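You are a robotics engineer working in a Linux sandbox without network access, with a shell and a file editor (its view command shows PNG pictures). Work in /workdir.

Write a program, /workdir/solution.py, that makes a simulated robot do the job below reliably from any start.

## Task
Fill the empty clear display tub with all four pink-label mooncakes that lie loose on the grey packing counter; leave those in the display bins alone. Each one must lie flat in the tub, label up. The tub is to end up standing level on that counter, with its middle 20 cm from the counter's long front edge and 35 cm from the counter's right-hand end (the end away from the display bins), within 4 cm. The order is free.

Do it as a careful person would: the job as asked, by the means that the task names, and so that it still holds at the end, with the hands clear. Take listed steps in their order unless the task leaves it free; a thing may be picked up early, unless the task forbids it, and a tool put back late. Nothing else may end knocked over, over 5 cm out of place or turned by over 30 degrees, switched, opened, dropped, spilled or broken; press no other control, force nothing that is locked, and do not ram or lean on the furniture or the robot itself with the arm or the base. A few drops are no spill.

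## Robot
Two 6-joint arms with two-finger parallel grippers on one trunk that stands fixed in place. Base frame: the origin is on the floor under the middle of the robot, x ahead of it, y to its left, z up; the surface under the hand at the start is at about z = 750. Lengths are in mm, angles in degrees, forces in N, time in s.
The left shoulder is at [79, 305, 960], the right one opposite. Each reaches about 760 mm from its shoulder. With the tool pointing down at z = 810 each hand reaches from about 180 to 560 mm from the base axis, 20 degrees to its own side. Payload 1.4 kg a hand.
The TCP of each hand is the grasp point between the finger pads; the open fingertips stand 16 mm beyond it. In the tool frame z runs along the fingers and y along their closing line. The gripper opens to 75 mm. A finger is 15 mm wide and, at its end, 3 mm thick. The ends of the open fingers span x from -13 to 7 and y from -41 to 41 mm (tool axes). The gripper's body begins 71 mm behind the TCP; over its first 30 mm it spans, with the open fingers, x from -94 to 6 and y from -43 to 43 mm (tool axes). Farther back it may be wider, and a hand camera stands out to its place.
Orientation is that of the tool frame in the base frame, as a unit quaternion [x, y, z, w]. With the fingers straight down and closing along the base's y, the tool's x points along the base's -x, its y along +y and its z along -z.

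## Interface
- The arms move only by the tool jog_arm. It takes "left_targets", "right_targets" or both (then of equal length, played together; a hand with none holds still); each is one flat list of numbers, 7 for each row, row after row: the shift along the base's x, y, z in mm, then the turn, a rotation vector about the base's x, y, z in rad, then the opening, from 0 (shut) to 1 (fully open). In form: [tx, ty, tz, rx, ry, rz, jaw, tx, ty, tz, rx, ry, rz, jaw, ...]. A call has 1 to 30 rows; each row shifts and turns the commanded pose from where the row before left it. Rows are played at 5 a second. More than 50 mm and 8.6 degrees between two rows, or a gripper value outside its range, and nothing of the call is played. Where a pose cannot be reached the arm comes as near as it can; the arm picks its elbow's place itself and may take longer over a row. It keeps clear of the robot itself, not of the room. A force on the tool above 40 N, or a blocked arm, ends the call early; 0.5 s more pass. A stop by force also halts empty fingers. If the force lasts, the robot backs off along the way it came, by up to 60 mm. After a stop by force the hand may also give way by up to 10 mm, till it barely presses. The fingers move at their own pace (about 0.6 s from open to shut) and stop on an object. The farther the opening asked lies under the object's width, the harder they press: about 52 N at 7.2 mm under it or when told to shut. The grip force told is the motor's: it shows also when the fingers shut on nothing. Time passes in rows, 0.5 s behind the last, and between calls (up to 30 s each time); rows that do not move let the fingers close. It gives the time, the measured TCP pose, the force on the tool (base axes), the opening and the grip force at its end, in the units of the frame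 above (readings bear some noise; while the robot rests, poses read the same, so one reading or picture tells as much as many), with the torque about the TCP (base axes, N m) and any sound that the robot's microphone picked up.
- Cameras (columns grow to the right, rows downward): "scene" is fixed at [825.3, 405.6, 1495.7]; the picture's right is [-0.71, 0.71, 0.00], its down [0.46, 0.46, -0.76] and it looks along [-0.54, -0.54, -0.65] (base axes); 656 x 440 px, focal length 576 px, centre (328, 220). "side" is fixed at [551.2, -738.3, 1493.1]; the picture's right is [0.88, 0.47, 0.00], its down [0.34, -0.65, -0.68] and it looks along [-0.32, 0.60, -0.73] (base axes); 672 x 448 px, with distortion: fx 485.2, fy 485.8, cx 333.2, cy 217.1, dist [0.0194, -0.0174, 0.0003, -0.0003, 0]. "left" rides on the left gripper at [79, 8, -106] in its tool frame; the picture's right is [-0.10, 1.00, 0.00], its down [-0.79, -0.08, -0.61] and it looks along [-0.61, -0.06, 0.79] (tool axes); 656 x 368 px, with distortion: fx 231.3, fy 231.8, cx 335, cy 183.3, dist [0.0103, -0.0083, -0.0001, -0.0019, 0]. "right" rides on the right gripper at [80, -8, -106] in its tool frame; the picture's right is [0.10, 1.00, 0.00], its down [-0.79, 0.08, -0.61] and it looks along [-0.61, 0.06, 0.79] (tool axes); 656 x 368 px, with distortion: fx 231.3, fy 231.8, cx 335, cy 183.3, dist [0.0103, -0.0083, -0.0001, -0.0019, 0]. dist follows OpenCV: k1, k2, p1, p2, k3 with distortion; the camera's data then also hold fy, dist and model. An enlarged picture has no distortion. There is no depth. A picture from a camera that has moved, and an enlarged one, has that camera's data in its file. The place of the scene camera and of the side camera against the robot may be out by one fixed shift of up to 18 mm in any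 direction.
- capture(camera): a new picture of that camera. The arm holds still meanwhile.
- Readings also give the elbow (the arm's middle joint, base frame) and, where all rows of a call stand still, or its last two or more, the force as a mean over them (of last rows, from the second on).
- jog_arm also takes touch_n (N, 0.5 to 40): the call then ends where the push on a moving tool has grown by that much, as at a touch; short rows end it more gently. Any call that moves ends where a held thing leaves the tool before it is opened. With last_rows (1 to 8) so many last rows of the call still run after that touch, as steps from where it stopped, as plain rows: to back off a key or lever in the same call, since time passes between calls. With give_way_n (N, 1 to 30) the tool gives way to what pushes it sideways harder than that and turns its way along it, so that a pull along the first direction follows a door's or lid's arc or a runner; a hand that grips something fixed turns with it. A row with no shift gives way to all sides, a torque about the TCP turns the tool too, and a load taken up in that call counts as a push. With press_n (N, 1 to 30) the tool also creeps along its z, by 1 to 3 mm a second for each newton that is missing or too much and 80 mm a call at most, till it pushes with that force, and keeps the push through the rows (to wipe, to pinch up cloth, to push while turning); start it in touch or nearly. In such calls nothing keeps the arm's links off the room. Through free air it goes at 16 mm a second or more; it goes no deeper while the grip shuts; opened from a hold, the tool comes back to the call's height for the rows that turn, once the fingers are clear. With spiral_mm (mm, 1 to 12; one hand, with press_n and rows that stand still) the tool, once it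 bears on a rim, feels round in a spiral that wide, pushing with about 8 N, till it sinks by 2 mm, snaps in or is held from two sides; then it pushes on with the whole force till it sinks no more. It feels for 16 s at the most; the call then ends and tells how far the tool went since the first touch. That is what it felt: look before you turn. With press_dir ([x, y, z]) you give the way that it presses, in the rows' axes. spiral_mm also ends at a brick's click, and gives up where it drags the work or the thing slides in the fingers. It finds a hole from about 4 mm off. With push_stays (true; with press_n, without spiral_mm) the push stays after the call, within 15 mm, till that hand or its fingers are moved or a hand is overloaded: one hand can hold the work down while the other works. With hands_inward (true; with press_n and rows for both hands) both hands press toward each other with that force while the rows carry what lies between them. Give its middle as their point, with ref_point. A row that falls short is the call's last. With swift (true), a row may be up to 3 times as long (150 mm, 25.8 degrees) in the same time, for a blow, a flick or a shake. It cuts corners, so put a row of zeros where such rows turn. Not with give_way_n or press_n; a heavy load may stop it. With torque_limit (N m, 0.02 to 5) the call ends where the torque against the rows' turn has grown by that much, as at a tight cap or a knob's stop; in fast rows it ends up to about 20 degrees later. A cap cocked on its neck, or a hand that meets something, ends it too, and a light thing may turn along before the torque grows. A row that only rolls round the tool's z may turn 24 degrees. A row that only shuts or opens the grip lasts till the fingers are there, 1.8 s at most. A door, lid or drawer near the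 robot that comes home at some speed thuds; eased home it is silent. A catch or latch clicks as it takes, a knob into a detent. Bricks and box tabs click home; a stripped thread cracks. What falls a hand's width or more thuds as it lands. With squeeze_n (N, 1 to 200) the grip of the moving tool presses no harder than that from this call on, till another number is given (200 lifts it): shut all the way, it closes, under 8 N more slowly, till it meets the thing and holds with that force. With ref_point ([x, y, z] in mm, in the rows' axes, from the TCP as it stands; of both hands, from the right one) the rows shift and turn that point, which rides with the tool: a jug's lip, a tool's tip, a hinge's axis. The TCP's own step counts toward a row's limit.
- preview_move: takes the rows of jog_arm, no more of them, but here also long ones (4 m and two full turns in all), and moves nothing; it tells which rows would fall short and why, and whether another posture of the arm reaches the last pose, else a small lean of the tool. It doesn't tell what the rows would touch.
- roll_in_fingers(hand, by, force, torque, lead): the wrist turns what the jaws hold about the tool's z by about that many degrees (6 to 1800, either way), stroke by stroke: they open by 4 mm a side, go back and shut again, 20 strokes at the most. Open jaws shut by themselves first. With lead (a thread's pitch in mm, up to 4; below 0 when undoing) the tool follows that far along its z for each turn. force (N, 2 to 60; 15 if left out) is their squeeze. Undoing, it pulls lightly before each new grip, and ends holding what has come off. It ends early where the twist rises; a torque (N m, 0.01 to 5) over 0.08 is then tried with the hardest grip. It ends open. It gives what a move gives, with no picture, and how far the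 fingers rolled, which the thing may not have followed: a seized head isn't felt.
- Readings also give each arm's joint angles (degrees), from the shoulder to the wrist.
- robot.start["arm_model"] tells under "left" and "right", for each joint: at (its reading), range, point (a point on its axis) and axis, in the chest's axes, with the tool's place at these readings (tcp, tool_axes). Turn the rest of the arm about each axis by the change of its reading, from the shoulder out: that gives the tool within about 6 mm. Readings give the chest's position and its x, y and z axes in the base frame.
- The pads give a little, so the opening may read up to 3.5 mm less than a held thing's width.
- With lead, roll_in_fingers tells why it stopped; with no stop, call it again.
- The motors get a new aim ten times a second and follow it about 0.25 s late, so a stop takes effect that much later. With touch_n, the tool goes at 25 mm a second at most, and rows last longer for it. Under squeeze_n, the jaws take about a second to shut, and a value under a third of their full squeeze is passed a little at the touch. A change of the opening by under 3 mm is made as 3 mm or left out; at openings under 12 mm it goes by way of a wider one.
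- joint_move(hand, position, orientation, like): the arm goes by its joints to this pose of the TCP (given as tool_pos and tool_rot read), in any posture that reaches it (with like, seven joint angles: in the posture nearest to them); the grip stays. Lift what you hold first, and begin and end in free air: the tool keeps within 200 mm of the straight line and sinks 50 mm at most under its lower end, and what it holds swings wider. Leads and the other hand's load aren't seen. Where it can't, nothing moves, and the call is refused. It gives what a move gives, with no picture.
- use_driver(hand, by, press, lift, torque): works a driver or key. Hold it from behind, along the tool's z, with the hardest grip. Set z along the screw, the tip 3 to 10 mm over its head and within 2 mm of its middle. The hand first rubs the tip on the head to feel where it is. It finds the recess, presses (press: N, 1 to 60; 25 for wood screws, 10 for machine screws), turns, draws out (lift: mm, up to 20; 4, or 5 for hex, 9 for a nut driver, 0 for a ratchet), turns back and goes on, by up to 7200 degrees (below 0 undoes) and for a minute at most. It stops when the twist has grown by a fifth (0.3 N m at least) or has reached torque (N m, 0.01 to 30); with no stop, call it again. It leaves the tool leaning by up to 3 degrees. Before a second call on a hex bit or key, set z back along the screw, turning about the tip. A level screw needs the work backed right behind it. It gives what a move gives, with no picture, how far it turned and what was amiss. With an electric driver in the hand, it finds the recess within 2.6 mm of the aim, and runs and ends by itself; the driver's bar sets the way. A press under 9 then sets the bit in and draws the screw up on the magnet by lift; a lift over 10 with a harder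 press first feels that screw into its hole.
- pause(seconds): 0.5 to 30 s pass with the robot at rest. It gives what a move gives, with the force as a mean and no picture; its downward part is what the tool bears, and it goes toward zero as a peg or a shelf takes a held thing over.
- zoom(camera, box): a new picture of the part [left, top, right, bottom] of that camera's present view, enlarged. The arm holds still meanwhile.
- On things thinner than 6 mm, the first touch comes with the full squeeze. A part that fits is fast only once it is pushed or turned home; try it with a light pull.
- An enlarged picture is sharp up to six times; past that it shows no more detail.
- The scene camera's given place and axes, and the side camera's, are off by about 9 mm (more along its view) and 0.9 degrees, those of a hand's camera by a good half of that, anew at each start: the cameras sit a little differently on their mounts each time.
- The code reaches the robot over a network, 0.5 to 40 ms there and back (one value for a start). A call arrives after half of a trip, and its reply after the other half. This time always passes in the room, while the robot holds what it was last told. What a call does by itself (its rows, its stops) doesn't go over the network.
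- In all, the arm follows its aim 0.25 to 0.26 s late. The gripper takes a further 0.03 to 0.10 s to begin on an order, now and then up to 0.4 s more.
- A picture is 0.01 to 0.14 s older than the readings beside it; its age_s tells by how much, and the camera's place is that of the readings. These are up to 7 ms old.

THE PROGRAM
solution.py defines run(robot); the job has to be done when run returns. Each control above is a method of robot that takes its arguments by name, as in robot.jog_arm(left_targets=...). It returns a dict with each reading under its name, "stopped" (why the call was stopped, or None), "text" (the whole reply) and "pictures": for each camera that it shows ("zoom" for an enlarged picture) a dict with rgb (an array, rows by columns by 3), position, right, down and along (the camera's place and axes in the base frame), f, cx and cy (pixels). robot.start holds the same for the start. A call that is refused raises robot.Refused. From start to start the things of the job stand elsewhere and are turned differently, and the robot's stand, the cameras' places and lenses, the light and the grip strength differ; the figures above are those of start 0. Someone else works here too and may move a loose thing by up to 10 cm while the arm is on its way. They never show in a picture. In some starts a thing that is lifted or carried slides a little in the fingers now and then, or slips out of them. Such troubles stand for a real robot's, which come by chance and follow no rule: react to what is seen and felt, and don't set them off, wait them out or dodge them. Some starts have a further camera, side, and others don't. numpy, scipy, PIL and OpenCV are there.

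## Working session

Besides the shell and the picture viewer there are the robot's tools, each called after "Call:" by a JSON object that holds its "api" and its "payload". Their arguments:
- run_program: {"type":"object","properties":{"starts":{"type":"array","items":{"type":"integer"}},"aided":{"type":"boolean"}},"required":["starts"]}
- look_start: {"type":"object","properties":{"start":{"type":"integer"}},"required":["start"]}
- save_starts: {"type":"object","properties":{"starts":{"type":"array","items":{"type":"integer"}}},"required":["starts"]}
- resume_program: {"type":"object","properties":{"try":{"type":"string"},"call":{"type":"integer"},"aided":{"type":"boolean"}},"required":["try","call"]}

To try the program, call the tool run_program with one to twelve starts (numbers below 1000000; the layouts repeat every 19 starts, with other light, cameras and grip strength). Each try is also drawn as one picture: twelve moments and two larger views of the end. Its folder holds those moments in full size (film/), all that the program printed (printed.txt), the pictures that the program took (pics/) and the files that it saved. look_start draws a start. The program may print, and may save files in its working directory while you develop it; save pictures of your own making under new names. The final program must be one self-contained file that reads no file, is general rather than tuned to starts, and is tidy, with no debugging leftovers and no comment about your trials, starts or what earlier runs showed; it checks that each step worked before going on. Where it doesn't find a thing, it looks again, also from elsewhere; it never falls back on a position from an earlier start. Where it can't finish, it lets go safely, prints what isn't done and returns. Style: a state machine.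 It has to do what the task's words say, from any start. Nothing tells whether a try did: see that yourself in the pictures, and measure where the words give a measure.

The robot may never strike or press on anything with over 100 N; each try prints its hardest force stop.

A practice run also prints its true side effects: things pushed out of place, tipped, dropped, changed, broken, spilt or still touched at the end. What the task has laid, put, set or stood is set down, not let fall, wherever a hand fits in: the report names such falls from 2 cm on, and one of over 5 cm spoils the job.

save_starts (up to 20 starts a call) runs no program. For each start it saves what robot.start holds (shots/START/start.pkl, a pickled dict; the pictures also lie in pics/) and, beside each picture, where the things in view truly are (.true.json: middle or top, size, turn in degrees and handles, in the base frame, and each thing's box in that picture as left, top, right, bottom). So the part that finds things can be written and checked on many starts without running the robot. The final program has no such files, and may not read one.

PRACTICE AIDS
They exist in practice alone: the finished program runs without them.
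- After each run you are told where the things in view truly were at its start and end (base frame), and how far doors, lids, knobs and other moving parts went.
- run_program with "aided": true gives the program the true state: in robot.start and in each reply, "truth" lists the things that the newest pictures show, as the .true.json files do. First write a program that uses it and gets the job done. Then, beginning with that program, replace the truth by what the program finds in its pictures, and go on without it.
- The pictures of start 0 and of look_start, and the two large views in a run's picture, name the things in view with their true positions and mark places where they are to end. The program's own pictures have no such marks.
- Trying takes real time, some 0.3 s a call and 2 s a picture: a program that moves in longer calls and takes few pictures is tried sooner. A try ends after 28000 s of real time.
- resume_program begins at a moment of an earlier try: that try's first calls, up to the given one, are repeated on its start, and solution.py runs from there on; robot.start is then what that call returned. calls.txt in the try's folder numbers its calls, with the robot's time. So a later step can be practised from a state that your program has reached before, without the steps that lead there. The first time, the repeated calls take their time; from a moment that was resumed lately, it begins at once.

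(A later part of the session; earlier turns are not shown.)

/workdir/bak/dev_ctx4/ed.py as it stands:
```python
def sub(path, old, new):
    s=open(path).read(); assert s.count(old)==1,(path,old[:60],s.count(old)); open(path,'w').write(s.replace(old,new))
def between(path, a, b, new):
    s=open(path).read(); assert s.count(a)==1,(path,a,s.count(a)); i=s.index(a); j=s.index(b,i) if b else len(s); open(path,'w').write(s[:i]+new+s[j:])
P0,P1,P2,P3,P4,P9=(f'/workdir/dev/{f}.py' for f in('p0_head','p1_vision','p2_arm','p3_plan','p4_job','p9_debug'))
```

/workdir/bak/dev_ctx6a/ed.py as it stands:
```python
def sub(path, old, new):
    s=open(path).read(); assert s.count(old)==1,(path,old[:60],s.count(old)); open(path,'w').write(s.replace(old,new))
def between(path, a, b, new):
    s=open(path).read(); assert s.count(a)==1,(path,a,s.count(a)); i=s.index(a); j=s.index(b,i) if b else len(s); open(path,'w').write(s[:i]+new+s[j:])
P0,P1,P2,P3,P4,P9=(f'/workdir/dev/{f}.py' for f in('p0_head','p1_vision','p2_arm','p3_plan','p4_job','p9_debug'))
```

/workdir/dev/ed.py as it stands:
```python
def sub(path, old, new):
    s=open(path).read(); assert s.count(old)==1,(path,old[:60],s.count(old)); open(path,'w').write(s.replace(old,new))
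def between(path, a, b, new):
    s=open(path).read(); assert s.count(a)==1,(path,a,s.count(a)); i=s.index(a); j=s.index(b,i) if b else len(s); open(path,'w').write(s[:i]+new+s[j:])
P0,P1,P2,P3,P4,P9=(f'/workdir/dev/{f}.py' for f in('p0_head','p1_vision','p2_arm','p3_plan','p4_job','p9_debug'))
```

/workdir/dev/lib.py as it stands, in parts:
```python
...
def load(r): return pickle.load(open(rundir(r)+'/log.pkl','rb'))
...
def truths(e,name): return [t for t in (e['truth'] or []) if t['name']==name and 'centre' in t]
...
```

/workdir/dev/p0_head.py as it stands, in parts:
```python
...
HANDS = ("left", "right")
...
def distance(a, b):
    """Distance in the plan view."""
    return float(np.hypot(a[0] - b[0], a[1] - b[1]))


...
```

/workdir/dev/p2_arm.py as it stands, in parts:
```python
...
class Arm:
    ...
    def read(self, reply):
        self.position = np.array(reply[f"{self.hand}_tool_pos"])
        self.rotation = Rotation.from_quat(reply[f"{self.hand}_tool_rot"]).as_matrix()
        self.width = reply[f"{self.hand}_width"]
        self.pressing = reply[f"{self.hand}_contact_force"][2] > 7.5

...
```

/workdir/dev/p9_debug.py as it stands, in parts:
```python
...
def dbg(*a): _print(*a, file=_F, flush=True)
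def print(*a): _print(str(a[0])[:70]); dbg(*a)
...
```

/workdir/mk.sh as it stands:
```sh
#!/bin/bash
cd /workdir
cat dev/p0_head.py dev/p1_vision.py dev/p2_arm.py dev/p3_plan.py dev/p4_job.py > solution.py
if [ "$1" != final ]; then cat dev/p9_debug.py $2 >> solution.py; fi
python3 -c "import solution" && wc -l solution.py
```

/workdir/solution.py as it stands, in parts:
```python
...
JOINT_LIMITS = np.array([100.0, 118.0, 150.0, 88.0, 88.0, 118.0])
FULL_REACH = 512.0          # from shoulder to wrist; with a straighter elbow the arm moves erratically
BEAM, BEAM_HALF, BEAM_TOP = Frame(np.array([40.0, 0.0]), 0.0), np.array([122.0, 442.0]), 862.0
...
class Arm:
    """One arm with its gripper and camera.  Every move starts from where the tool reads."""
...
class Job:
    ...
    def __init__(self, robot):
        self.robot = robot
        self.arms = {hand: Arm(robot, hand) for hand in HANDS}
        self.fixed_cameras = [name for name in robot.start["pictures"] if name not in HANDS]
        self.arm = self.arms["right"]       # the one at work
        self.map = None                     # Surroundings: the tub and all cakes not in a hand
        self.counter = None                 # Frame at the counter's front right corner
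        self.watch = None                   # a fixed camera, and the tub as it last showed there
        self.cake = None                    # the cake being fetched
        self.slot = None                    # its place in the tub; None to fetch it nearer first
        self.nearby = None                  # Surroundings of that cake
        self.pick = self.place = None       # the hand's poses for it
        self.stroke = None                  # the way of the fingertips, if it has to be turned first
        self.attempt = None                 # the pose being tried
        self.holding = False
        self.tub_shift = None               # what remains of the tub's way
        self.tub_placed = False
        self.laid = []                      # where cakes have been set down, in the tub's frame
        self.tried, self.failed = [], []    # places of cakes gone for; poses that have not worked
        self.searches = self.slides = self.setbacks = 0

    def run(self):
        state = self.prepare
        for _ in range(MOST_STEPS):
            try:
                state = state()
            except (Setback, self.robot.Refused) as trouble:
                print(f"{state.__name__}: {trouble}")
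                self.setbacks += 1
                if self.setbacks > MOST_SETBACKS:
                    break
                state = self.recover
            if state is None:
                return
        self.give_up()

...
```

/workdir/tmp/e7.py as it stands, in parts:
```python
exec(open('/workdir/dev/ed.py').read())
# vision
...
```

Call:
{"api": "run_program", "payload": {"starts": [244,230,231,232,233,234,235,236,237,238], "aided": true}}

```text
start 244: the program ran to its end; ended at 356 s after 242 calls; force stops 0; side effects: none; picture: runs/027_start244/film.png
truly, at the start (base frame, mm): mooncake middle [427.0, 219.0, 762.0], turned 80.0 degrees; clear display tub top [422.0, -27.0, 754.0], turned 93.0 degrees; mooncake middle [530.0, 300.0, 762.0], turned -126.0 degrees; mooncake middle [328.0, -275.0, 762.0], turned -169.0 degrees; mooncake middle [689.0, 186.0, 762.0], turned -97.0 degrees; clear display tub middle [422.0, -27.0, 787.0], turned 93.0 degrees; packing counter top [680.0, 135.0, 750.0], turned -90.0 degrees; shop scale tare button middle [627.0, 465.0, 814.0], slid to -0.0 (shut 0.0, open 2.0)
truly, at the end (base frame, mm): mooncake middle [416.0, -256.0, 766.0]; clear display tub top [484.0, -306.0, 754.0], turned 93.0 degrees; mooncake middle [538.0, -252.0, 766.0]; mooncake middle [422.0, -358.0, 766.0]; mooncake middle [544.0, -353.0, 766.0]; clear display tub middle [484.0, -306.0, 787.0], turned 93.0 degrees; packing counter top [680.0, 135.0, 750.0], turned -90.0 degrees; shop scale tare button middle [627.0, 465.0, 814.0], slid to -0.0 (shut 0.0, open 2.0)
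truly, parts that move: shop scale tare button slides from 0 (shut) to 2 (open) mm: -0 at the start, -0 to -0 on the way, -0 at the end; printer power switch turns from -10 (shut) to 10 (open) degrees: 10 at the start, 10 to 10 on the way, 10 at the end; top counter drawer slides from 0 (shut) to 475 (open) mm: 0 at the start, 0 to 0 on the way, 0 at the end; green print button slides from 0 (shut) to 3 (open) mm: -0 at the start, -0 to -0 on the way, -0 at the end; second counter drawer slides from 0 (shut) to 475 (open) mm: 0 at the start, 0 to 0 on the way, 0 at the end; printer cover turns from 0 (shut) to 105 (open) degrees: -0 at the start, -0 to -0 on the way, -0 at the end; left counter cupboard door turns from 0 (shut) to 108 (open) degrees: 0 at the start, 0 to 0 on the way, 0 at the end; right counter cupboard door turns from 0 (shut) to 108 (open) degrees: 0 at the start, 0 to 0 on the way, 0 at the end
reach: the cake does not show before the fingers
Done: the four cakes lie in the tub, and it stands at its place.

start 230: the program ran to its end; ended at 328 s after 225 calls; force stops 0; side effects: none; picture: runs/027_start230/film.png
truly, at the start (base frame, mm): mooncake middle [363.0, 265.0, 762.0], turned -104.0 degrees; clear display tub top [371.0, -94.0, 754.0], turned -88.0 degrees; mooncake middle [475.0, 192.0, 762.0], turned 15.0 degrees; mooncake middle [407.0, -417.0, 762.0], turned -177.0 degrees; mooncake middle [736.0, 137.0, 762.0], turned -45.0 degrees; clear display tub middle [371.0, -94.0, 787.0], turned -88.0 degrees; packing counter top [630.0, 185.0, 750.0], turned -90.0 degrees
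truly, at the end (base frame, mm): mooncake middle [360.0, -198.0, 766.0]; clear display tub top [428.0, -249.0, 754.0], turned -88.0 degrees; mooncake middle [484.0, -194.0, 766.0]; mooncake middle [367.0, -301.0, 766.0]; mooncake middle [498.0, -296.0, 766.0]; clear display tub middle [428.0, -249.0, 787.0], turned -88.0 degrees; packing counter top [630.0, 185.0, 750.0], turned -90.0 degrees
truly, parts that move: shop scale tare button slides from 0 (shut) to 2 (open) mm: -0 at the start, -0 to -0 on the way, -0 at the end; right counter cupboard door turns from 0 (shut) to 108 (open) degrees: 0 at the start, 0 to 0 on the way, 0 at the end; left counter cupboard door turns from 0 (shut) to 108 (open) degrees: 0 at the start, 0 to 0 on the way, 0 at the end; green print button slides from 0 (shut) to 3 (open) mm: -0 at the start, -0 to -0 on the way, -0 at the end; printer power switch turns from -10 (shut) to 10 (open) degrees: 10 at the start, 10 to 10 on the way, 10 at the end; printer cover turns from 0 (shut) to 105 (open) degrees: -0 at the start, -0 to -0 on the way, -0 at the end
Done: the four cakes lie in the tub, and it stands at its place.

start 231: the program ran to its end; ended at 437 s after 296 calls; force stops 0; side effects: none; picture: runs/027_start231/film.png
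truly, at the start (base frame, mm): mooncake middle [283.0, 387.0, 762.0], turned 149.0 degrees; clear display tub top [458.0, 2.0, 754.0], turned 83.0 degrees; mooncake middle [391.0, 270.0, 762.0], turned -173.0 degrees; mooncake middle [281.0, -327.0, 762.0], turned -76.0 degrees; mooncake middle [571.0, 277.0, 762.0], turned -155.0 degrees; clear display tub middle [458.0, 2.0, 787.0], turned 83.0 degrees; packing counter top [630.0, 135.0, 750.0], turned -90.0 degrees
truly, at the end (base frame, mm): mooncake middle [379.0, -254.0, 766.0]; clear display tub top [435.0, -308.0, 754.0], turned 84.0 degrees; mooncake middle [365.0, -347.0, 766.0]; mooncake middle [489.0, -363.0, 766.0]; mooncake middle [505.0, -263.0, 766.0]; clear display tub middle [435.0, -308.0, 787.0], turned 84.0 degrees; packing counter top [630.0, 135.0, 750.0], turned -90.0 degrees; shop scale tare button middle [577.0, 465.0, 814.0], slid to -0.0 (shut 0.0, open 2.0)
truly, parts that move: shop scale tare button slides from 0 (shut) to 2 (open) mm: -0 at the start, -0 to -0 on the way, -0 at the end; printer power switch turns from -10 (shut) to 10 (open) degrees: 10 at the start, 10 to 10 on the way, 10 at the end; left counter cupboard door turns from 0 (shut) to 108 (open) degrees: 0 at the start, 0 to 0 on the way, 0 at the end; second counter drawer slides from 0 (shut) to 475 (open) mm: 0 at the start, 0 to 0 on the way, 0 at the end; green print button slides from 0 (shut) to 3 (open) mm: -0 at the start, -0 to -0 on the way, -0 at the end; printer cover turns from 0 (shut) to 105 (open) degrees: -0 at the start, -0 to -0 on the way, -0 at the end; top counter drawer slides from 0 (shut) to 475 (open) mm: 0 at the start, 0 to 0 on the way, 0 at the end
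reach: the cake does not show before the fingers
Done: the four cakes lie in the tub, and it stands at its place.

start 232: the program ran to its end; ended at 339 s after 229 calls; force stops 0; side effects: none; picture: runs/027_start232/film.png
truly, at the start (base frame, mm): mooncake middle [303.0, 290.0, 762.0], turned -93.0 degrees; clear display tub top [485.0, -94.0, 754.0], turned 175.0 degrees; mooncake middle [417.0, 307.0, 762.0], turned 132.0 degrees; mooncake middle [350.0, -293.0, 762.0], turned -18.0 degrees; mooncake middle [566.0, 203.0, 762.0], turned 106.0 degrees; clear display tub middle [485.0, -94.0, 787.0], turned 175.0 degrees; packing counter top [630.0, 85.0, 750.0], turned -90.0 degrees; shop scale tare button middle [576.0, 415.0, 814.0], slid to -0.0 (shut 0.0, open 2.0)
truly, at the end (base frame, mm): mooncake middle [505.0, -291.0, 766.0]; clear display tub top [437.0, -356.0, 754.0], turned 175.0 degrees; mooncake middle [394.0, -295.0, 766.0]; mooncake middle [485.0, -411.0, 766.0]; mooncake middle [384.0, -421.0, 766.0]; clear display tub middle [437.0, -356.0, 787.0], turned 175.0 degrees; packing counter top [630.0, 85.0, 750.0], turned -90.0 degrees; shop scale tare button middle [576.0, 415.0, 814.0], slid to -0.0 (shut 0.0, open 2.0)
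truly, parts that move: shop scale tare button slides from 0 (shut) to 2 (open) mm: -0 at the start, -0 to -0 on the way, -0 at the end; top counter drawer slides from 0 (shut) to 475 (open) mm: 0 at the start, 0 to 0 on the way, 0 at the end; printer power switch turns from -10 (shut) to 10 (open) degrees: 10 at the start, 10 to 10 on the way, 10 at the end; second counter drawer slides from 0 (shut) to 475 (open) mm: 0 at the start, 0 to 0 on the way, 0 at the end; third counter drawer slides from 0 (shut) to 475 (open) mm: 0 at the start, 0 to 0 on the way, 0 at the end; green print button slides from 0 (shut) to 3 (open) mm: -0 at the start, -0 to -0 on the way, -0 at the end; left counter cupboard door turns from 0 (shut) to 108 (open) degrees: 0 at the start, 0 to 0 on the way, 0 at the end; printer cover turns from 0 (shut) to 105 (open) degrees: -0 at the start, -0 to -0 on the way, -0 at the end
Done: the four cakes lie in the tub, and it stands at its place.

start 233: the program ran to its end; ended at 348 s after 238 calls; force stops 0; side effects: none; picture: runs/027_start233/film.png
truly, at the start (base frame, mm): mooncake middle [266.0, 151.0, 762.0], turned 177.0 degrees; clear display tub top [410.0, -129.0, 754.0], turned 11.0 degrees; mooncake middle [466.0, 224.0, 762.0], turned 57.0 degrees; mooncake middle [329.0, -364.0, 762.0], turned 170.0 degrees; mooncake middle [579.0, 237.0, 762.0], turned 109.0 degrees; clear display tub middle [410.0, -129.0, 787.0], turned 11.0 degrees; packing counter top [630.0, 135.0, 750.0], turned -90.0 degrees; red-label pastry middle [720.0, -77.0, 762.0], turned -90.0 degrees
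truly, at the end (base frame, mm): mooncake middle [369.0, -234.0, 766.0]; clear display tub top [434.0, -288.0, 754.0], turned 11.0 degrees; mooncake middle [399.0, -363.0, 766.0]; mooncake middle [492.0, -338.0, 766.0]; mooncake middle [474.0, -225.0, 766.0]; clear display tub middle [434.0, -288.0, 787.0], turned 11.0 degrees; packing counter top [630.0, 135.0, 750.0], turned -90.0 degrees; shop scale tare button middle [577.0, 465.0, 814.0], slid to -0.0 (shut 0.0, open 2.0)
truly, parts that move: shop scale tare button slides from 0 (shut) to 2 (open) mm: -0 at the start, -0 to -0 on the way, -0 at the end; printer power switch turns from -10 (shut) to 10 (open) degrees: 10 at the start, 10 to 10 on the way, 10 at the end; green print button slides from 0 (shut) to 3 (open) mm: -0 at the start, -0 to -0 on the way, -0 at the end; left counter cupboard door turns from 0 (shut) to 108 (open) degrees: 0 at the start, 0 to 0 on the way, 0 at the end; second counter drawer slides from 0 (shut) to 475 (open) mm: 0 at the start, 0 to 0 on the way, 0 at the end; right counter cupboard door turns from 0 (shut) to 108 (open) degrees: 0 at the start, 0 to 0 on the way, 0 at the end; printer cover turns from 0 (shut) to 105 (open) degrees: -0 at the start, -0 to -0 on the way, -0 at the end
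reach: the cake does not show before the fingers
Done: the four cakes lie in the tub, and it stands at its place.

start 234: the program ran to its end; ended at 400 s after 268 calls; force stops 0; side effects: none; picture: runs/027_start234/film.png
truly, at the start (base frame, mm): mooncake middle [368.0, 17.0, 762.0], turned 176.0 degrees; clear display tub top [439.0, -181.0, 754.0], turned -1.0 degrees; mooncake middle [491.0, 139.0, 762.0], turned -54.0 degrees; mooncake middle [410.0, -489.0, 762.0], turned 12.0 degrees; mooncake middle [684.0, 83.0, 762.0], turned 38.0 degrees; clear display tub middle [439.0, -181.0, 787.0], turned -1.0 degrees; packing counter top [680.0, 135.0, 750.0], turned -90.0 degrees
truly, at the end (base frame, mm): mooncake middle [522.0, -362.0, 766.0]; clear display tub top [474.0, -298.0, 754.0], turned 0.0 degrees; mooncake middle [428.0, -241.0, 766.0]; mooncake middle [522.0, -238.0, 766.0]; mooncake middle [429.0, -366.0, 766.0]; clear display tub middle [474.0, -298.0, 787.0], turned 0.0 degrees; packing counter top [680.0, 135.0, 750.0], turned -90.0 degrees
truly, parts that move: shop scale tare button slides from 0 (shut) to 2 (open) mm: -0 at the start, -0 to -0 on the way, -0 at the end; right counter cupboard door turns from 0 (shut) to 108 (open) degrees: 0 at the start, 0 to 0 on the way, 0 at the end; left counter cupboard door turns from 0 (shut) to 108 (open) degrees: 0 at the start, 0 to 0 on the way, 0 at the end; green print button slides from 0 (shut) to 3 (open) mm: -0 at the start, -0 to -0 on the way, -0 at the end; printer power switch turns from -10 (shut) to 10 (open) degrees: 10 at the start, 10 to 10 on the way, 10 at the end; printer cover turns from 0 (shut) to 105 (open) degrees: -0 at the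 start, -0 to -0 on the way, -0 at the end
reach: the cake does not show before the fingers
Done: the four cakes lie in the tub, and it stands at its place.

start 235: the program ran to its end; ended at 298 s after 199 calls; force stops 0; side effects: none; picture: runs/027_start235/film.png
truly, at the start (base frame, mm): mooncake middle [390.0, 196.0, 762.0], turned -2.0 degrees; clear display tub top [476.0, -32.0, 754.0], turned 7.0 degrees; mooncake middle [496.0, 231.0, 762.0], turned -117.0 degrees; mooncake middle [461.0, -255.0, 762.0], turned -52.0 degrees; mooncake middle [672.0, 319.0, 762.0], turned -143.0 degrees; clear display tub middle [476.0, -32.0, 787.0], turned 7.0 degrees; packing counter top [680.0, 185.0, 750.0], turned -90.0 degrees
truly, at the end (base frame, mm): mooncake middle [529.0, -178.0, 766.0]; clear display tub top [485.0, -244.0, 754.0], turned 7.0 degrees; mooncake middle [432.0, -184.0, 766.0]; mooncake middle [538.0, -275.0, 766.0]; mooncake middle [435.0, -321.0, 766.0]; clear display tub middle [485.0, -244.0, 787.0], turned 7.0 degrees; packing counter top [680.0, 185.0, 750.0], turned -90.0 degrees
truly, parts that move: shop scale tare button slides from 0 (shut) to 2 (open) mm: -0 at the start, -0 to -0 on the way, -0 at the end; left counter cupboard door turns from 0 (shut) to 108 (open) degrees: 0 at the start, 0 to 0 on the way, 0 at the end; green print button slides from 0 (shut) to 3 (open) mm: -0 at the start, -0 to -0 on the way, -0 at the end; printer power switch turns from -10 (shut) to 10 (open) degrees: 10 at the start, 10 to 10 on the way, 10 at the end; printer cover turns from 0 (shut) to 105 (open) degrees: -0 at the start, -0 to -0 on the way, -0 at the end
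Done: the four cakes lie in the tub, and it stands at its place.

start 236: the program ran to its end; ended at 300 s after 204 calls; force stops 0; side effects: none; picture: runs/027_start236/film.png
truly, at the start (base frame, mm): mooncake middle [404.0, 267.0, 762.0], turned 69.0 degrees; clear display tub top [459.0, -53.0, 754.0], turned 8.0 degrees; mooncake middle [540.0, 187.0, 762.0], turned -68.0 degrees; mooncake middle [349.0, -399.0, 762.0], turned 118.0 degrees; mooncake middle [659.0, 255.0, 762.0], turned 115.0 degrees; clear display tub middle [459.0, -53.0, 787.0], turned 8.0 degrees; packing counter top [680.0, 185.0, 750.0], turned -90.0 degrees; shop scale tare button middle [627.0, 515.0, 814.0], slid to -0.0 (shut 0.0, open 2.0)
truly, at the end (base frame, mm): mooncake middle [430.0, -200.0, 766.0]; clear display tub top [488.0, -257.0, 754.0], turned 8.0 degrees; mooncake middle [529.0, -200.0, 766.0]; mooncake middle [451.0, -327.0, 766.0]; mooncake middle [557.0, -318.0, 766.0]; clear display tub middle [488.0, -257.0, 787.0], turned 8.0 degrees; packing counter top [680.0, 185.0, 750.0], turned -90.0 degrees
truly, parts that move: shop scale tare button slides from 0 (shut) to 2 (open) mm: -0 at the start, -0 to -0 on the way, -0 at the end; right counter cupboard door turns from 0 (shut) to 108 (open) degrees: 0 at the start, 0 to 0 on the way, 0 at the end; left counter cupboard door turns from 0 (shut) to 108 (open) degrees: 0 at the start, 0 to 0 on the way, 0 at the end; green print button slides from 0 (shut) to 3 (open) mm: -0 at the start, -0 to -0 on the way, -0 at the end; printer power switch turns from -10 (shut) to 10 (open) degrees: 10 at the start, 10 to 10 on the way, 10 at the end; printer cover turns from 0 (shut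) to 105 (open) degrees: -0 at the start, -0 to -0 on the way, -0 at the end
Done: the four cakes lie in the tub, and it stands at its place.

start 237: the program ran to its end; ended at 376 s after 256 calls; force stops 0; side effects: none; picture: runs/027_start237/film.png
truly, at the start (base frame, mm): mooncake middle [299.0, 170.0, 762.0], turned 134.0 degrees; clear display tub top [354.0, -154.0, 754.0], turned 87.0 degrees; mooncake middle [462.0, 208.0, 762.0], turned 159.0 degrees; mooncake middle [324.0, -546.0, 762.0], turned -76.0 degrees; mooncake middle [700.0, 66.0, 762.0], turned 25.0 degrees; clear display tub middle [354.0, -154.0, 787.0], turned 87.0 degrees; packing counter top [630.0, 185.0, 750.0], turned -90.0 degrees
truly, at the end (base frame, mm): mooncake middle [374.0, -194.0, 766.0]; clear display tub top [434.0, -245.0, 754.0], turned 88.0 degrees; mooncake middle [499.0, -197.0, 766.0]; mooncake middle [491.0, -295.0, 766.0]; mooncake middle [391.0, -310.0, 766.0]; clear display tub middle [434.0, -245.0, 787.0], turned 88.0 degrees; packing counter top [630.0, 185.0, 750.0], turned -90.0 degrees; shop scale tare button middle [577.0, 515.0, 814.0], slid to -0.0 (shut 0.0, open 2.0)
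truly, parts that move: shop scale tare button slides from 0 (shut) to 2 (open) mm: -0 at the start, -0 to -0 on the way, -0 at the end; green print button slides from 0 (shut) to 3 (open) mm: -0 at the start, -0 to -0 on the way, -0 at the end; printer power switch turns from -10 (shut) to 10 (open) degrees: 10 at the start, 10 to 10 on the way, 10 at the end; left counter cupboard door turns from 0 (shut) to 108 (open) degrees: 0 at the start, 0 to 0 on the way, 0 at the end; right counter cupboard door turns from 0 (shut) to 108 (open) degrees: 0 at the start, 0 to 0 on the way, 0 at the end; printer cover turns from 0 (shut) to 105 (open) degrees: -0 at the start, -0 to -0 on the way, -0 at the end
Done: the four cakes lie in the tub, and it stands at its place.

start 238: the program ran to its end; ended at 370 s after 251 calls; force stops 0; side effects: none; picture: runs/027_start238/film.png
truly, at the start (base frame, mm): mooncake middle [347.0, 369.0, 762.0], turned -62.0 degrees; clear display tub top [341.0, 15.0, 754.0], turned 89.0 degrees; mooncake middle [490.0, 235.0, 762.0], turned 101.0 degrees; mooncake middle [291.0, -234.0, 762.0], turned 62.0 degrees; mooncake middle [608.0, 248.0, 762.0], turned -39.0 degrees; clear display tub middle [341.0, 15.0, 787.0], turned 89.0 degrees; packing counter top [580.0, 85.0, 750.0], turned -90.0 degrees; shop scale tare button middle [527.0, 415.0, 814.0], slid to -0.0 (shut 0.0, open 2.0); red-label pastry middle [670.0, 39.0, 762.0], turned -90.0 degrees
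truly, at the end (base frame, mm): mooncake middle [330.0, -301.0, 766.0]; clear display tub top [384.0, -354.0, 754.0], turned 88.0 degrees; mooncake middle [454.0, -308.0, 766.0]; mooncake middle [336.0, -424.0, 766.0]; mooncake middle [453.0, -417.0, 766.0]; clear display tub middle [384.0, -354.0, 787.0], turned 88.0 degrees; packing counter top [580.0, 85.0, 750.0], turned -90.0 degrees; shop scale tare button middle [527.0, 415.0, 814.0], slid to -0.0 (shut 0.0, open 2.0)
truly, parts that move: shop scale tare button slides from 0 (shut) to 2 (open) mm: -0 at the start, -0 to -0 on the way, -0 at the end; printer power switch turns from -10 (shut) to 10 (open) degrees: 10 at the start, 10 to 10 on the way, 10 at the end; green print button slides from 0 (shut) to 3 (open) mm: -0 at the start, -0 to -0 on the way, -0 at the end; printer cover turns from 0 (shut) to 105 (open) degrees: -0 at the start, -0 to -0 on the way, -0 at the end; second counter drawer slides from 0 (shut) to 475 (open) mm: 0 at the start, 0 to 0 on the way, 0 at the end; left counter cupboard door turns from 0 (shut) to 108 (open) degrees: 0 at the start, 0 to 0 on the way, 0 at the end
Done: the four cakes lie in the tub, and it stands at its place.
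```

```bash
cd /workdir && cat > tmp/s.py <<'E'
exec(open('/workdir/dev/lib.py').read())
for d in sorted(glob.glob(f'/workdir/runs/{int(sys.argv[1]):03d}_start*')):
    txt=open(d+'/dbg.txt').read().split('\n'); L=pickle.load(open(d+'/log.pkl','rb'))
    for i,l in enumerate(txt):
        if re.match(r'^[a-z_]+: ',l) and not l.startswith('Done'):
            n=int(re.match(r'\[(\d+)',txt[i+1]).group(1))
            caps=[e for e in L if e['kind']=='cap' and e['n']<n]; last=caps[-1]; ins=[e for e in caps if e['state']=='inspect'][-1]
            p=last['last'][last['camera']+'_tool_pos'] if last['camera'] in HANDS else None
            near=lambda e: min((t['centre'] for t in truths(e,'mooncake')),key=lambda c:distance(c,p),default=None)
            print(d[-12:],l[:60],'| hand',p,'| true at inspect',near(ins),'at failure',near(last))
    print(d[-12:],'leant',sum('leant' in e['reply']['text'] for e in L if e['kind']=='jog'),'maxF %.1f'%max(e['reply'][e['hand']+'_contact_force'][2] for e in L if e['kind']=='jog'),'grips',re.findall(r'grip off.* w ([\d.]+)','\n'.join(txt)),'turns',sum('] turn' in l for l in txt),'slides',sum('] slide_tub' in l for l in txt))
E
python3 tmp/s.py 27
```

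```text
027_start230 leant 0 maxF 6.0 grips ['55.1', '55.1', '55.1', '55.1'] turns 1 slides 1
027_start231 reach: the cake does not show before the fingers | hand [558.0, 269.2, 801.5] | true at inspect [571.0, 277.0, 762.0] at failure [598.0, 197.0, 762.0]
027_start231 leant 0 maxF 5.1 grips ['55.0', '56.6', '55.0', '53.8'] turns 3 slides 1
027_start232 leant 0 maxF 5.2 grips ['53.4', '54.2', '54.8', '55.1'] turns 1 slides 1
027_start233 reach: the cake does not show before the fingers | hand [322.3, -362.5, 805.9] | true at inspect [329.0, -364.0, 762.0] at failure [373.0, -409.0, 762.0]
027_start233 leant 0 maxF 4.6 grips ['54.3', '55.1', '55.3', '55.3'] turns 1 slides 1
027_start234 reach: the cake does not show before the fingers | hand [480.3, 155.0, 811.8] | true at inspect [491.0, 139.0, 762.0] at failure [430.0, 215.0, 762.0]
027_start234 leant 0 maxF 3.7 grips ['56.4', '54.1', '55.1', '54.7'] turns 2 slides 1
027_start235 leant 0 maxF 5.0 grips ['54.9', '54.9', '55.3', '55.1'] turns 0 slides 1
027_start236 leant 0 maxF 5.3 grips ['55.2', '55.2', '55.2', '56.8'] turns 0 slides 1
027_start237 leant 0 maxF 8.1 grips ['55.1', '55.3', '54.5', '54.7'] turns 2 slides 1
027_start238 leant 0 maxF 7.6 grips ['56.3', '55.6', '54.2', '54.9'] turns 1 slides 2
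027_start244 reach: the cake does not show before the fingers | hand [320.6, -271.6, 808.1] | true at inspect [328.0, -275.0, 762.0] at failure [353.0, -371.0, 762.0]
027_start244 leant 0 maxF 6.1 grips ['55.0', '55.0', '55.0', '55.0'] turns 1 slides 1
```

```bash
cd /workdir && cat > tmp/s2.py <<'E'
exec(open('/workdir/dev/lib.py').read())
rows=[]
for r in (17,18,19,20,25,27):
  for d in sorted(glob.glob(f'/workdir/runs/{r:03d}_start*')):
    L=pickle.load(open(d+'/log.pkl','rb')); g=None; ref=None
    for e in L:
        if e['kind']=='cap' and e['state']=='grip': g=e; ref=None
        if e['kind']=='jog' and e['state']=='grip' and g is not None:
            h=e['hand']; p=np.array(e['reply'][h+'_tool_pos']); R=Rotation.from_quat(e['reply'][h+'_tool_rot']).as_matrix()
            T=truths(g,'mooncake')
            if T: t=min(T,key=lambda t:distance(t['centre'],p)); ref=(h,(np.array(t['centre'])-p)@R)
        if e['kind']=='cap' and e['state']=='aim' and ref is not None:
            h=ref[0]; p=np.array(e['last'][h+'_tool_pos']); R=Rotation.from_quat(e['last'][h+'_tool_rot']).as_matrix()
            T=[t for t in truths(e,'mooncake') if t['centre'][2]>800]
            if T:
                k=np.array(T[0]['corners']); n=np.cross(k[2]-k[0],k[3]-k[1]); 
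                rows.append((d[-12:],e['n'],(np.array(T[0]['centre'])-p)@R-ref[1],np.degrees(np.arccos(abs(n[2])/np.linalg.norm(n))),e['last'][h+'_width'])); ref=None
A=np.array([np.r_[r[2],r[3]] for r in rows]); print(len(A),'mean',A.mean(0),'sd',A.std(0),'max',np.abs(A).max(0))
for r in sorted(rows,key=lambda r:-abs(r[2][2]))[:6]: print(r)
for r in sorted(rows,key=lambda r:-r[3])[:6]: print(r)
E
python3 tmp/s2.py
```

```text
176 mean [-0.2  0.   1.7  2.7] sd [4.9 5.6 2.9 2.5] max [17.1 16.4 12.8 14.2]
('027_start237', 209, array([-6. ,  1. , 12.8]), np.float64(6.984747421237467), 54.5)
('s/017_start9', 197, array([-9. ,  5.7, 10.6]), np.float64(8.536844142187546), 55.4)
('027_start235', 155, array([-1.3,  0.3,  9.4]), np.float64(4.637071267363213), 55.1)
('018_start114', 69, array([-7.9, -2.8,  8.6]), np.float64(0.6021852919689473), 55.1)
('027_start232', 99, array([-7.5, -3.6,  8.3]), np.float64(2.528029481393135), 54.1)
('020_start209', 71, array([-8.7, -1.5,  8.3]), np.float64(2.0963287466241325), 53.3)
('018_start116', 155, array([ 1.6, -4.1,  3. ]), np.float64(14.245052394288685), 55.7)
('s/018_start4', 184, array([ -5. , -10.7,  -4.7]), np.float64(13.316418544011668), 53.2)
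('027_start230', 180, array([ 1.2, -4.4,  2.2]), np.float64(12.48719075122247), 55.1)
('020_start211', 151, array([-0.3, -3.9,  2.3]), np.float64(11.099506785804406), 55.2)
('020_start201', 147, array([-0.1,  4. ,  3.1]), np.float64(9.672338627687537), 49.0)
('020_start205', 118, array([-7.3,  3.7, -0.6]), np.float64(8.918536447230233), 51.5)
```

```bash
cd /workdir && cat > tmp/e.py <<'E'
exec(open('/workdir/dev/ed.py').read())
sub(P2,'''# from shoulder to wrist; with a straighter elbow the arm moves erratically''','''# from shoulder to wrist, with the elbow still a little bent''')
sub(P4,'''        self.arms = {hand: Arm(robot, hand) for hand in HANDS}
''','''        self.troubles = (Setback, robot.Refused, ValueError, cv2.error)     # the last two: a picture defies the fit
        self.arms = {hand: Arm(robot, hand) for hand in HANDS}
''')
s=open(P4).read(); assert s.count('except (Setback, self.robot.Refused) as trouble')==2
open(P4,'w').write(s.replace('except (Setback, self.robot.Refused) as trouble','except self.troubles as trouble'))
E
python3 tmp/e.py; ./mk.sh final; awk 'length>120{print FNR": "length}' solution.py; grep -n "#" solution.py | grep -v -- "-----" | cut -c1-150; grep -n -i "open(\|pickle\|dbg\|truth\|import " solution.py; sed -n '/^class Job/,/helpers/p' solution.py; cp solution.py bak/solution_final_b.py; rm -rf bak/dev_ctx6; cp -r dev bak/dev_ctx6
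```

```text
1667 solution.py
17:# The job
22:# The things
23:TOP = 750.0                             # height of the counter
25:STRIP = 12.0                            # width of its black front strip
26:RIM_HALF = np.array([154.0, 131.5])     # half length and half width of the tub's rim
29:CAKE_RINGS = [(25.6, 3.4), (26.6, 10.6), (24.6, 18.1)]     # its barrel: radius and height
30:CAKE_HEIGHT = 25.0                      # with the wrapper
31:WRAP_HALF = np.array([42.0, 30.5])      # half length and half width of the wrapper
34:LABEL_SHIFT = 15.0                      # from the cake's middle, along the wrapper
118:        self.shaded = (hue > -5) & (hue < 22) & (sat > 0.12) & (self.value > 0.33)      # an underside, dimly lit
319:    view: View          # with the camera's tilt and height corrected by the rim
320:    sides: np.ndarray   # the length seen of each side
350:    base: float = TOP       # height of its underside
351:    label: float = 1.0      # share of the label that shows; 0 if the cake lies label down
352:    misfit: float = 0.0     # how far its outline is from that of a cake lying flat
353:    doubt: float = 0.0      # how far its place may be off
354:    whole: bool = True      # nothing hides a part of it
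470:    # Seen from the side, the wrapper's ends veil the cake, so its size says little about its distance.
628:FULL_REACH = 512.0          # from shoulder to wrist, with the elbow still a little bent
805:TRAVEL_Z = TOP + 155.0          # the hands and their loads pass over all that stands near
806:CLUTTER_HEIGHT = 120.0          # assumed for things that are neither cake nor tub
807:GRIP_HEIGHT = 19.0              # of the TCP above a cake's underside
808:MOST_ASKEW = 15.0               # a cake is longer than the fingers open, so they take its long sides
812:SLOTS = np.array([(x, y) for x in (50, 62, 74, 88) for y in (42, 49, 56, 66)], float)     # in a quarter of the tub
813:OVERTURN_FROM, OVERTURN_TO = 50.0, -55.0       # tipped from the one tilt to the other, a cake falls onto its other face
814:OVERTURN_HEIGHT = 66.0          # of the TCP at that last tilt, so that the fingers' racks clear the counter
815:WRIST_BULK = 95.0               # how far the wrist's motors stand out; they come low at that tilt
857:    failed: list        # poses at which a grip or a release has failed
1107:TUB_TOLERANCE = 10.0    # widened a little with each slide
1108:MOST_TRIES = 7          # at one cake's place
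1144:        self.troubles = (Setback, robot.Refused, ValueError, cv2.error)     # the last two: a picture defies the fit
1147:        self.arm = self.arms["right"]       # the one at work
1148:        self.map = None                     # Surroundings: the tub and all cakes not in a hand
1149:        self.counter = None                 # Frame at the counter's front right corner
1150:        self.watch = None                   # a fixed camera, and the tub as it last showed there
1151:        self.cake = None                    # the cake being fetched
1152:        self.slot = None                    # its place in the tub; None to fetch it nearer first
1153:        self.nearby = None                  # Surroundings of that cake
1154:        self.pick = self.place = None       # the hand's poses for it
1155:        self.stroke = None                  # the way of the fingertips, if it has to be turned first
1156:        self.attempt = None                 # the pose being tried
1158:        self.tub_shift = None               # what remains of the tub's way
1160:        self.laid = []                      # where cakes have been set down, in the tub's frame
1161:        self.tried, self.failed = [], []    # places of cakes gone for; poses that have not worked
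8:import copy
9:from dataclasses import dataclass, field, replace
11:import cv2
12:import numpy as np
13:from scipy.optimize import least_squares, linear_sum_assignment
14:from scipy.spatial import cKDTree
15:from scipy.spatial.transform import Rotation
class Job:
    """The state machine.  Each state does one step, checks it and gives the next state.

    For each cake:  survey -> choose -> inspect -> reach -> grip -> carry -> aim -> set_down.
    One that lies crosswise to every good grip first gets:  ... -> reach -> turn.
    One that has fallen and lies label down first gets:     ... -> carry -> set_down -> overturn.
    Then the tub:   survey -> choose -> measure -> take_tub -> slide_tub, until measure leads to finish.
    A step that fails leads through recover to a new survey.
    """

    def __init__(self, robot):
        self.robot = robot
        self.troubles = (Setback, robot.Refused, ValueError, cv2.error)     # the last two: a picture defies the fit
        self.arms = {hand: Arm(robot, hand) for hand in HANDS}
        self.fixed_cameras = [name for name in robot.start["pictures"] if name not in HANDS]
        self.arm = self.arms["right"]       # the one at work
        self.map = None                     # Surroundings: the tub and all cakes not in a hand
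        self.counter = None                 # Frame at the counter's front right corner
        self.watch = None                   # a fixed camera, and the tub as it last showed there
        self.cake = None                    # the cake being fetched
        self.slot = None                    # its place in the tub; None to fetch it nearer first
        self.nearby = None                  # Surroundings of that cake
        self.pick = self.place = None       # the hand's poses for it
        self.stroke = None                  # the way of the fingertips, if it has to be turned first
        self.attempt = None                 # the pose being tried
        self.holding = False
        self.tub_shift = None               # what remains of the tub's way
        self.tub_placed = False
        self.laid = []                      # where cakes have been set down, in the tub's frame
        self.tried, self.failed = [], []    # places of cakes gone for; poses that have not worked
        self.searches = self.slides = self.setbacks = 0

    def run(self):
        state = self.prepare
        for _ in range(MOST_STEPS):
            try:
                state = state()
            except self.troubles as trouble:
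                print(f"{state.__name__}: {trouble}")
                self.setbacks += 1
                if self.setbacks > MOST_SETBACKS:
                    break
                state = self.recover
            if state is None:
                return
        self.give_up()

    # ------------------------------------------------------------ helpers
```

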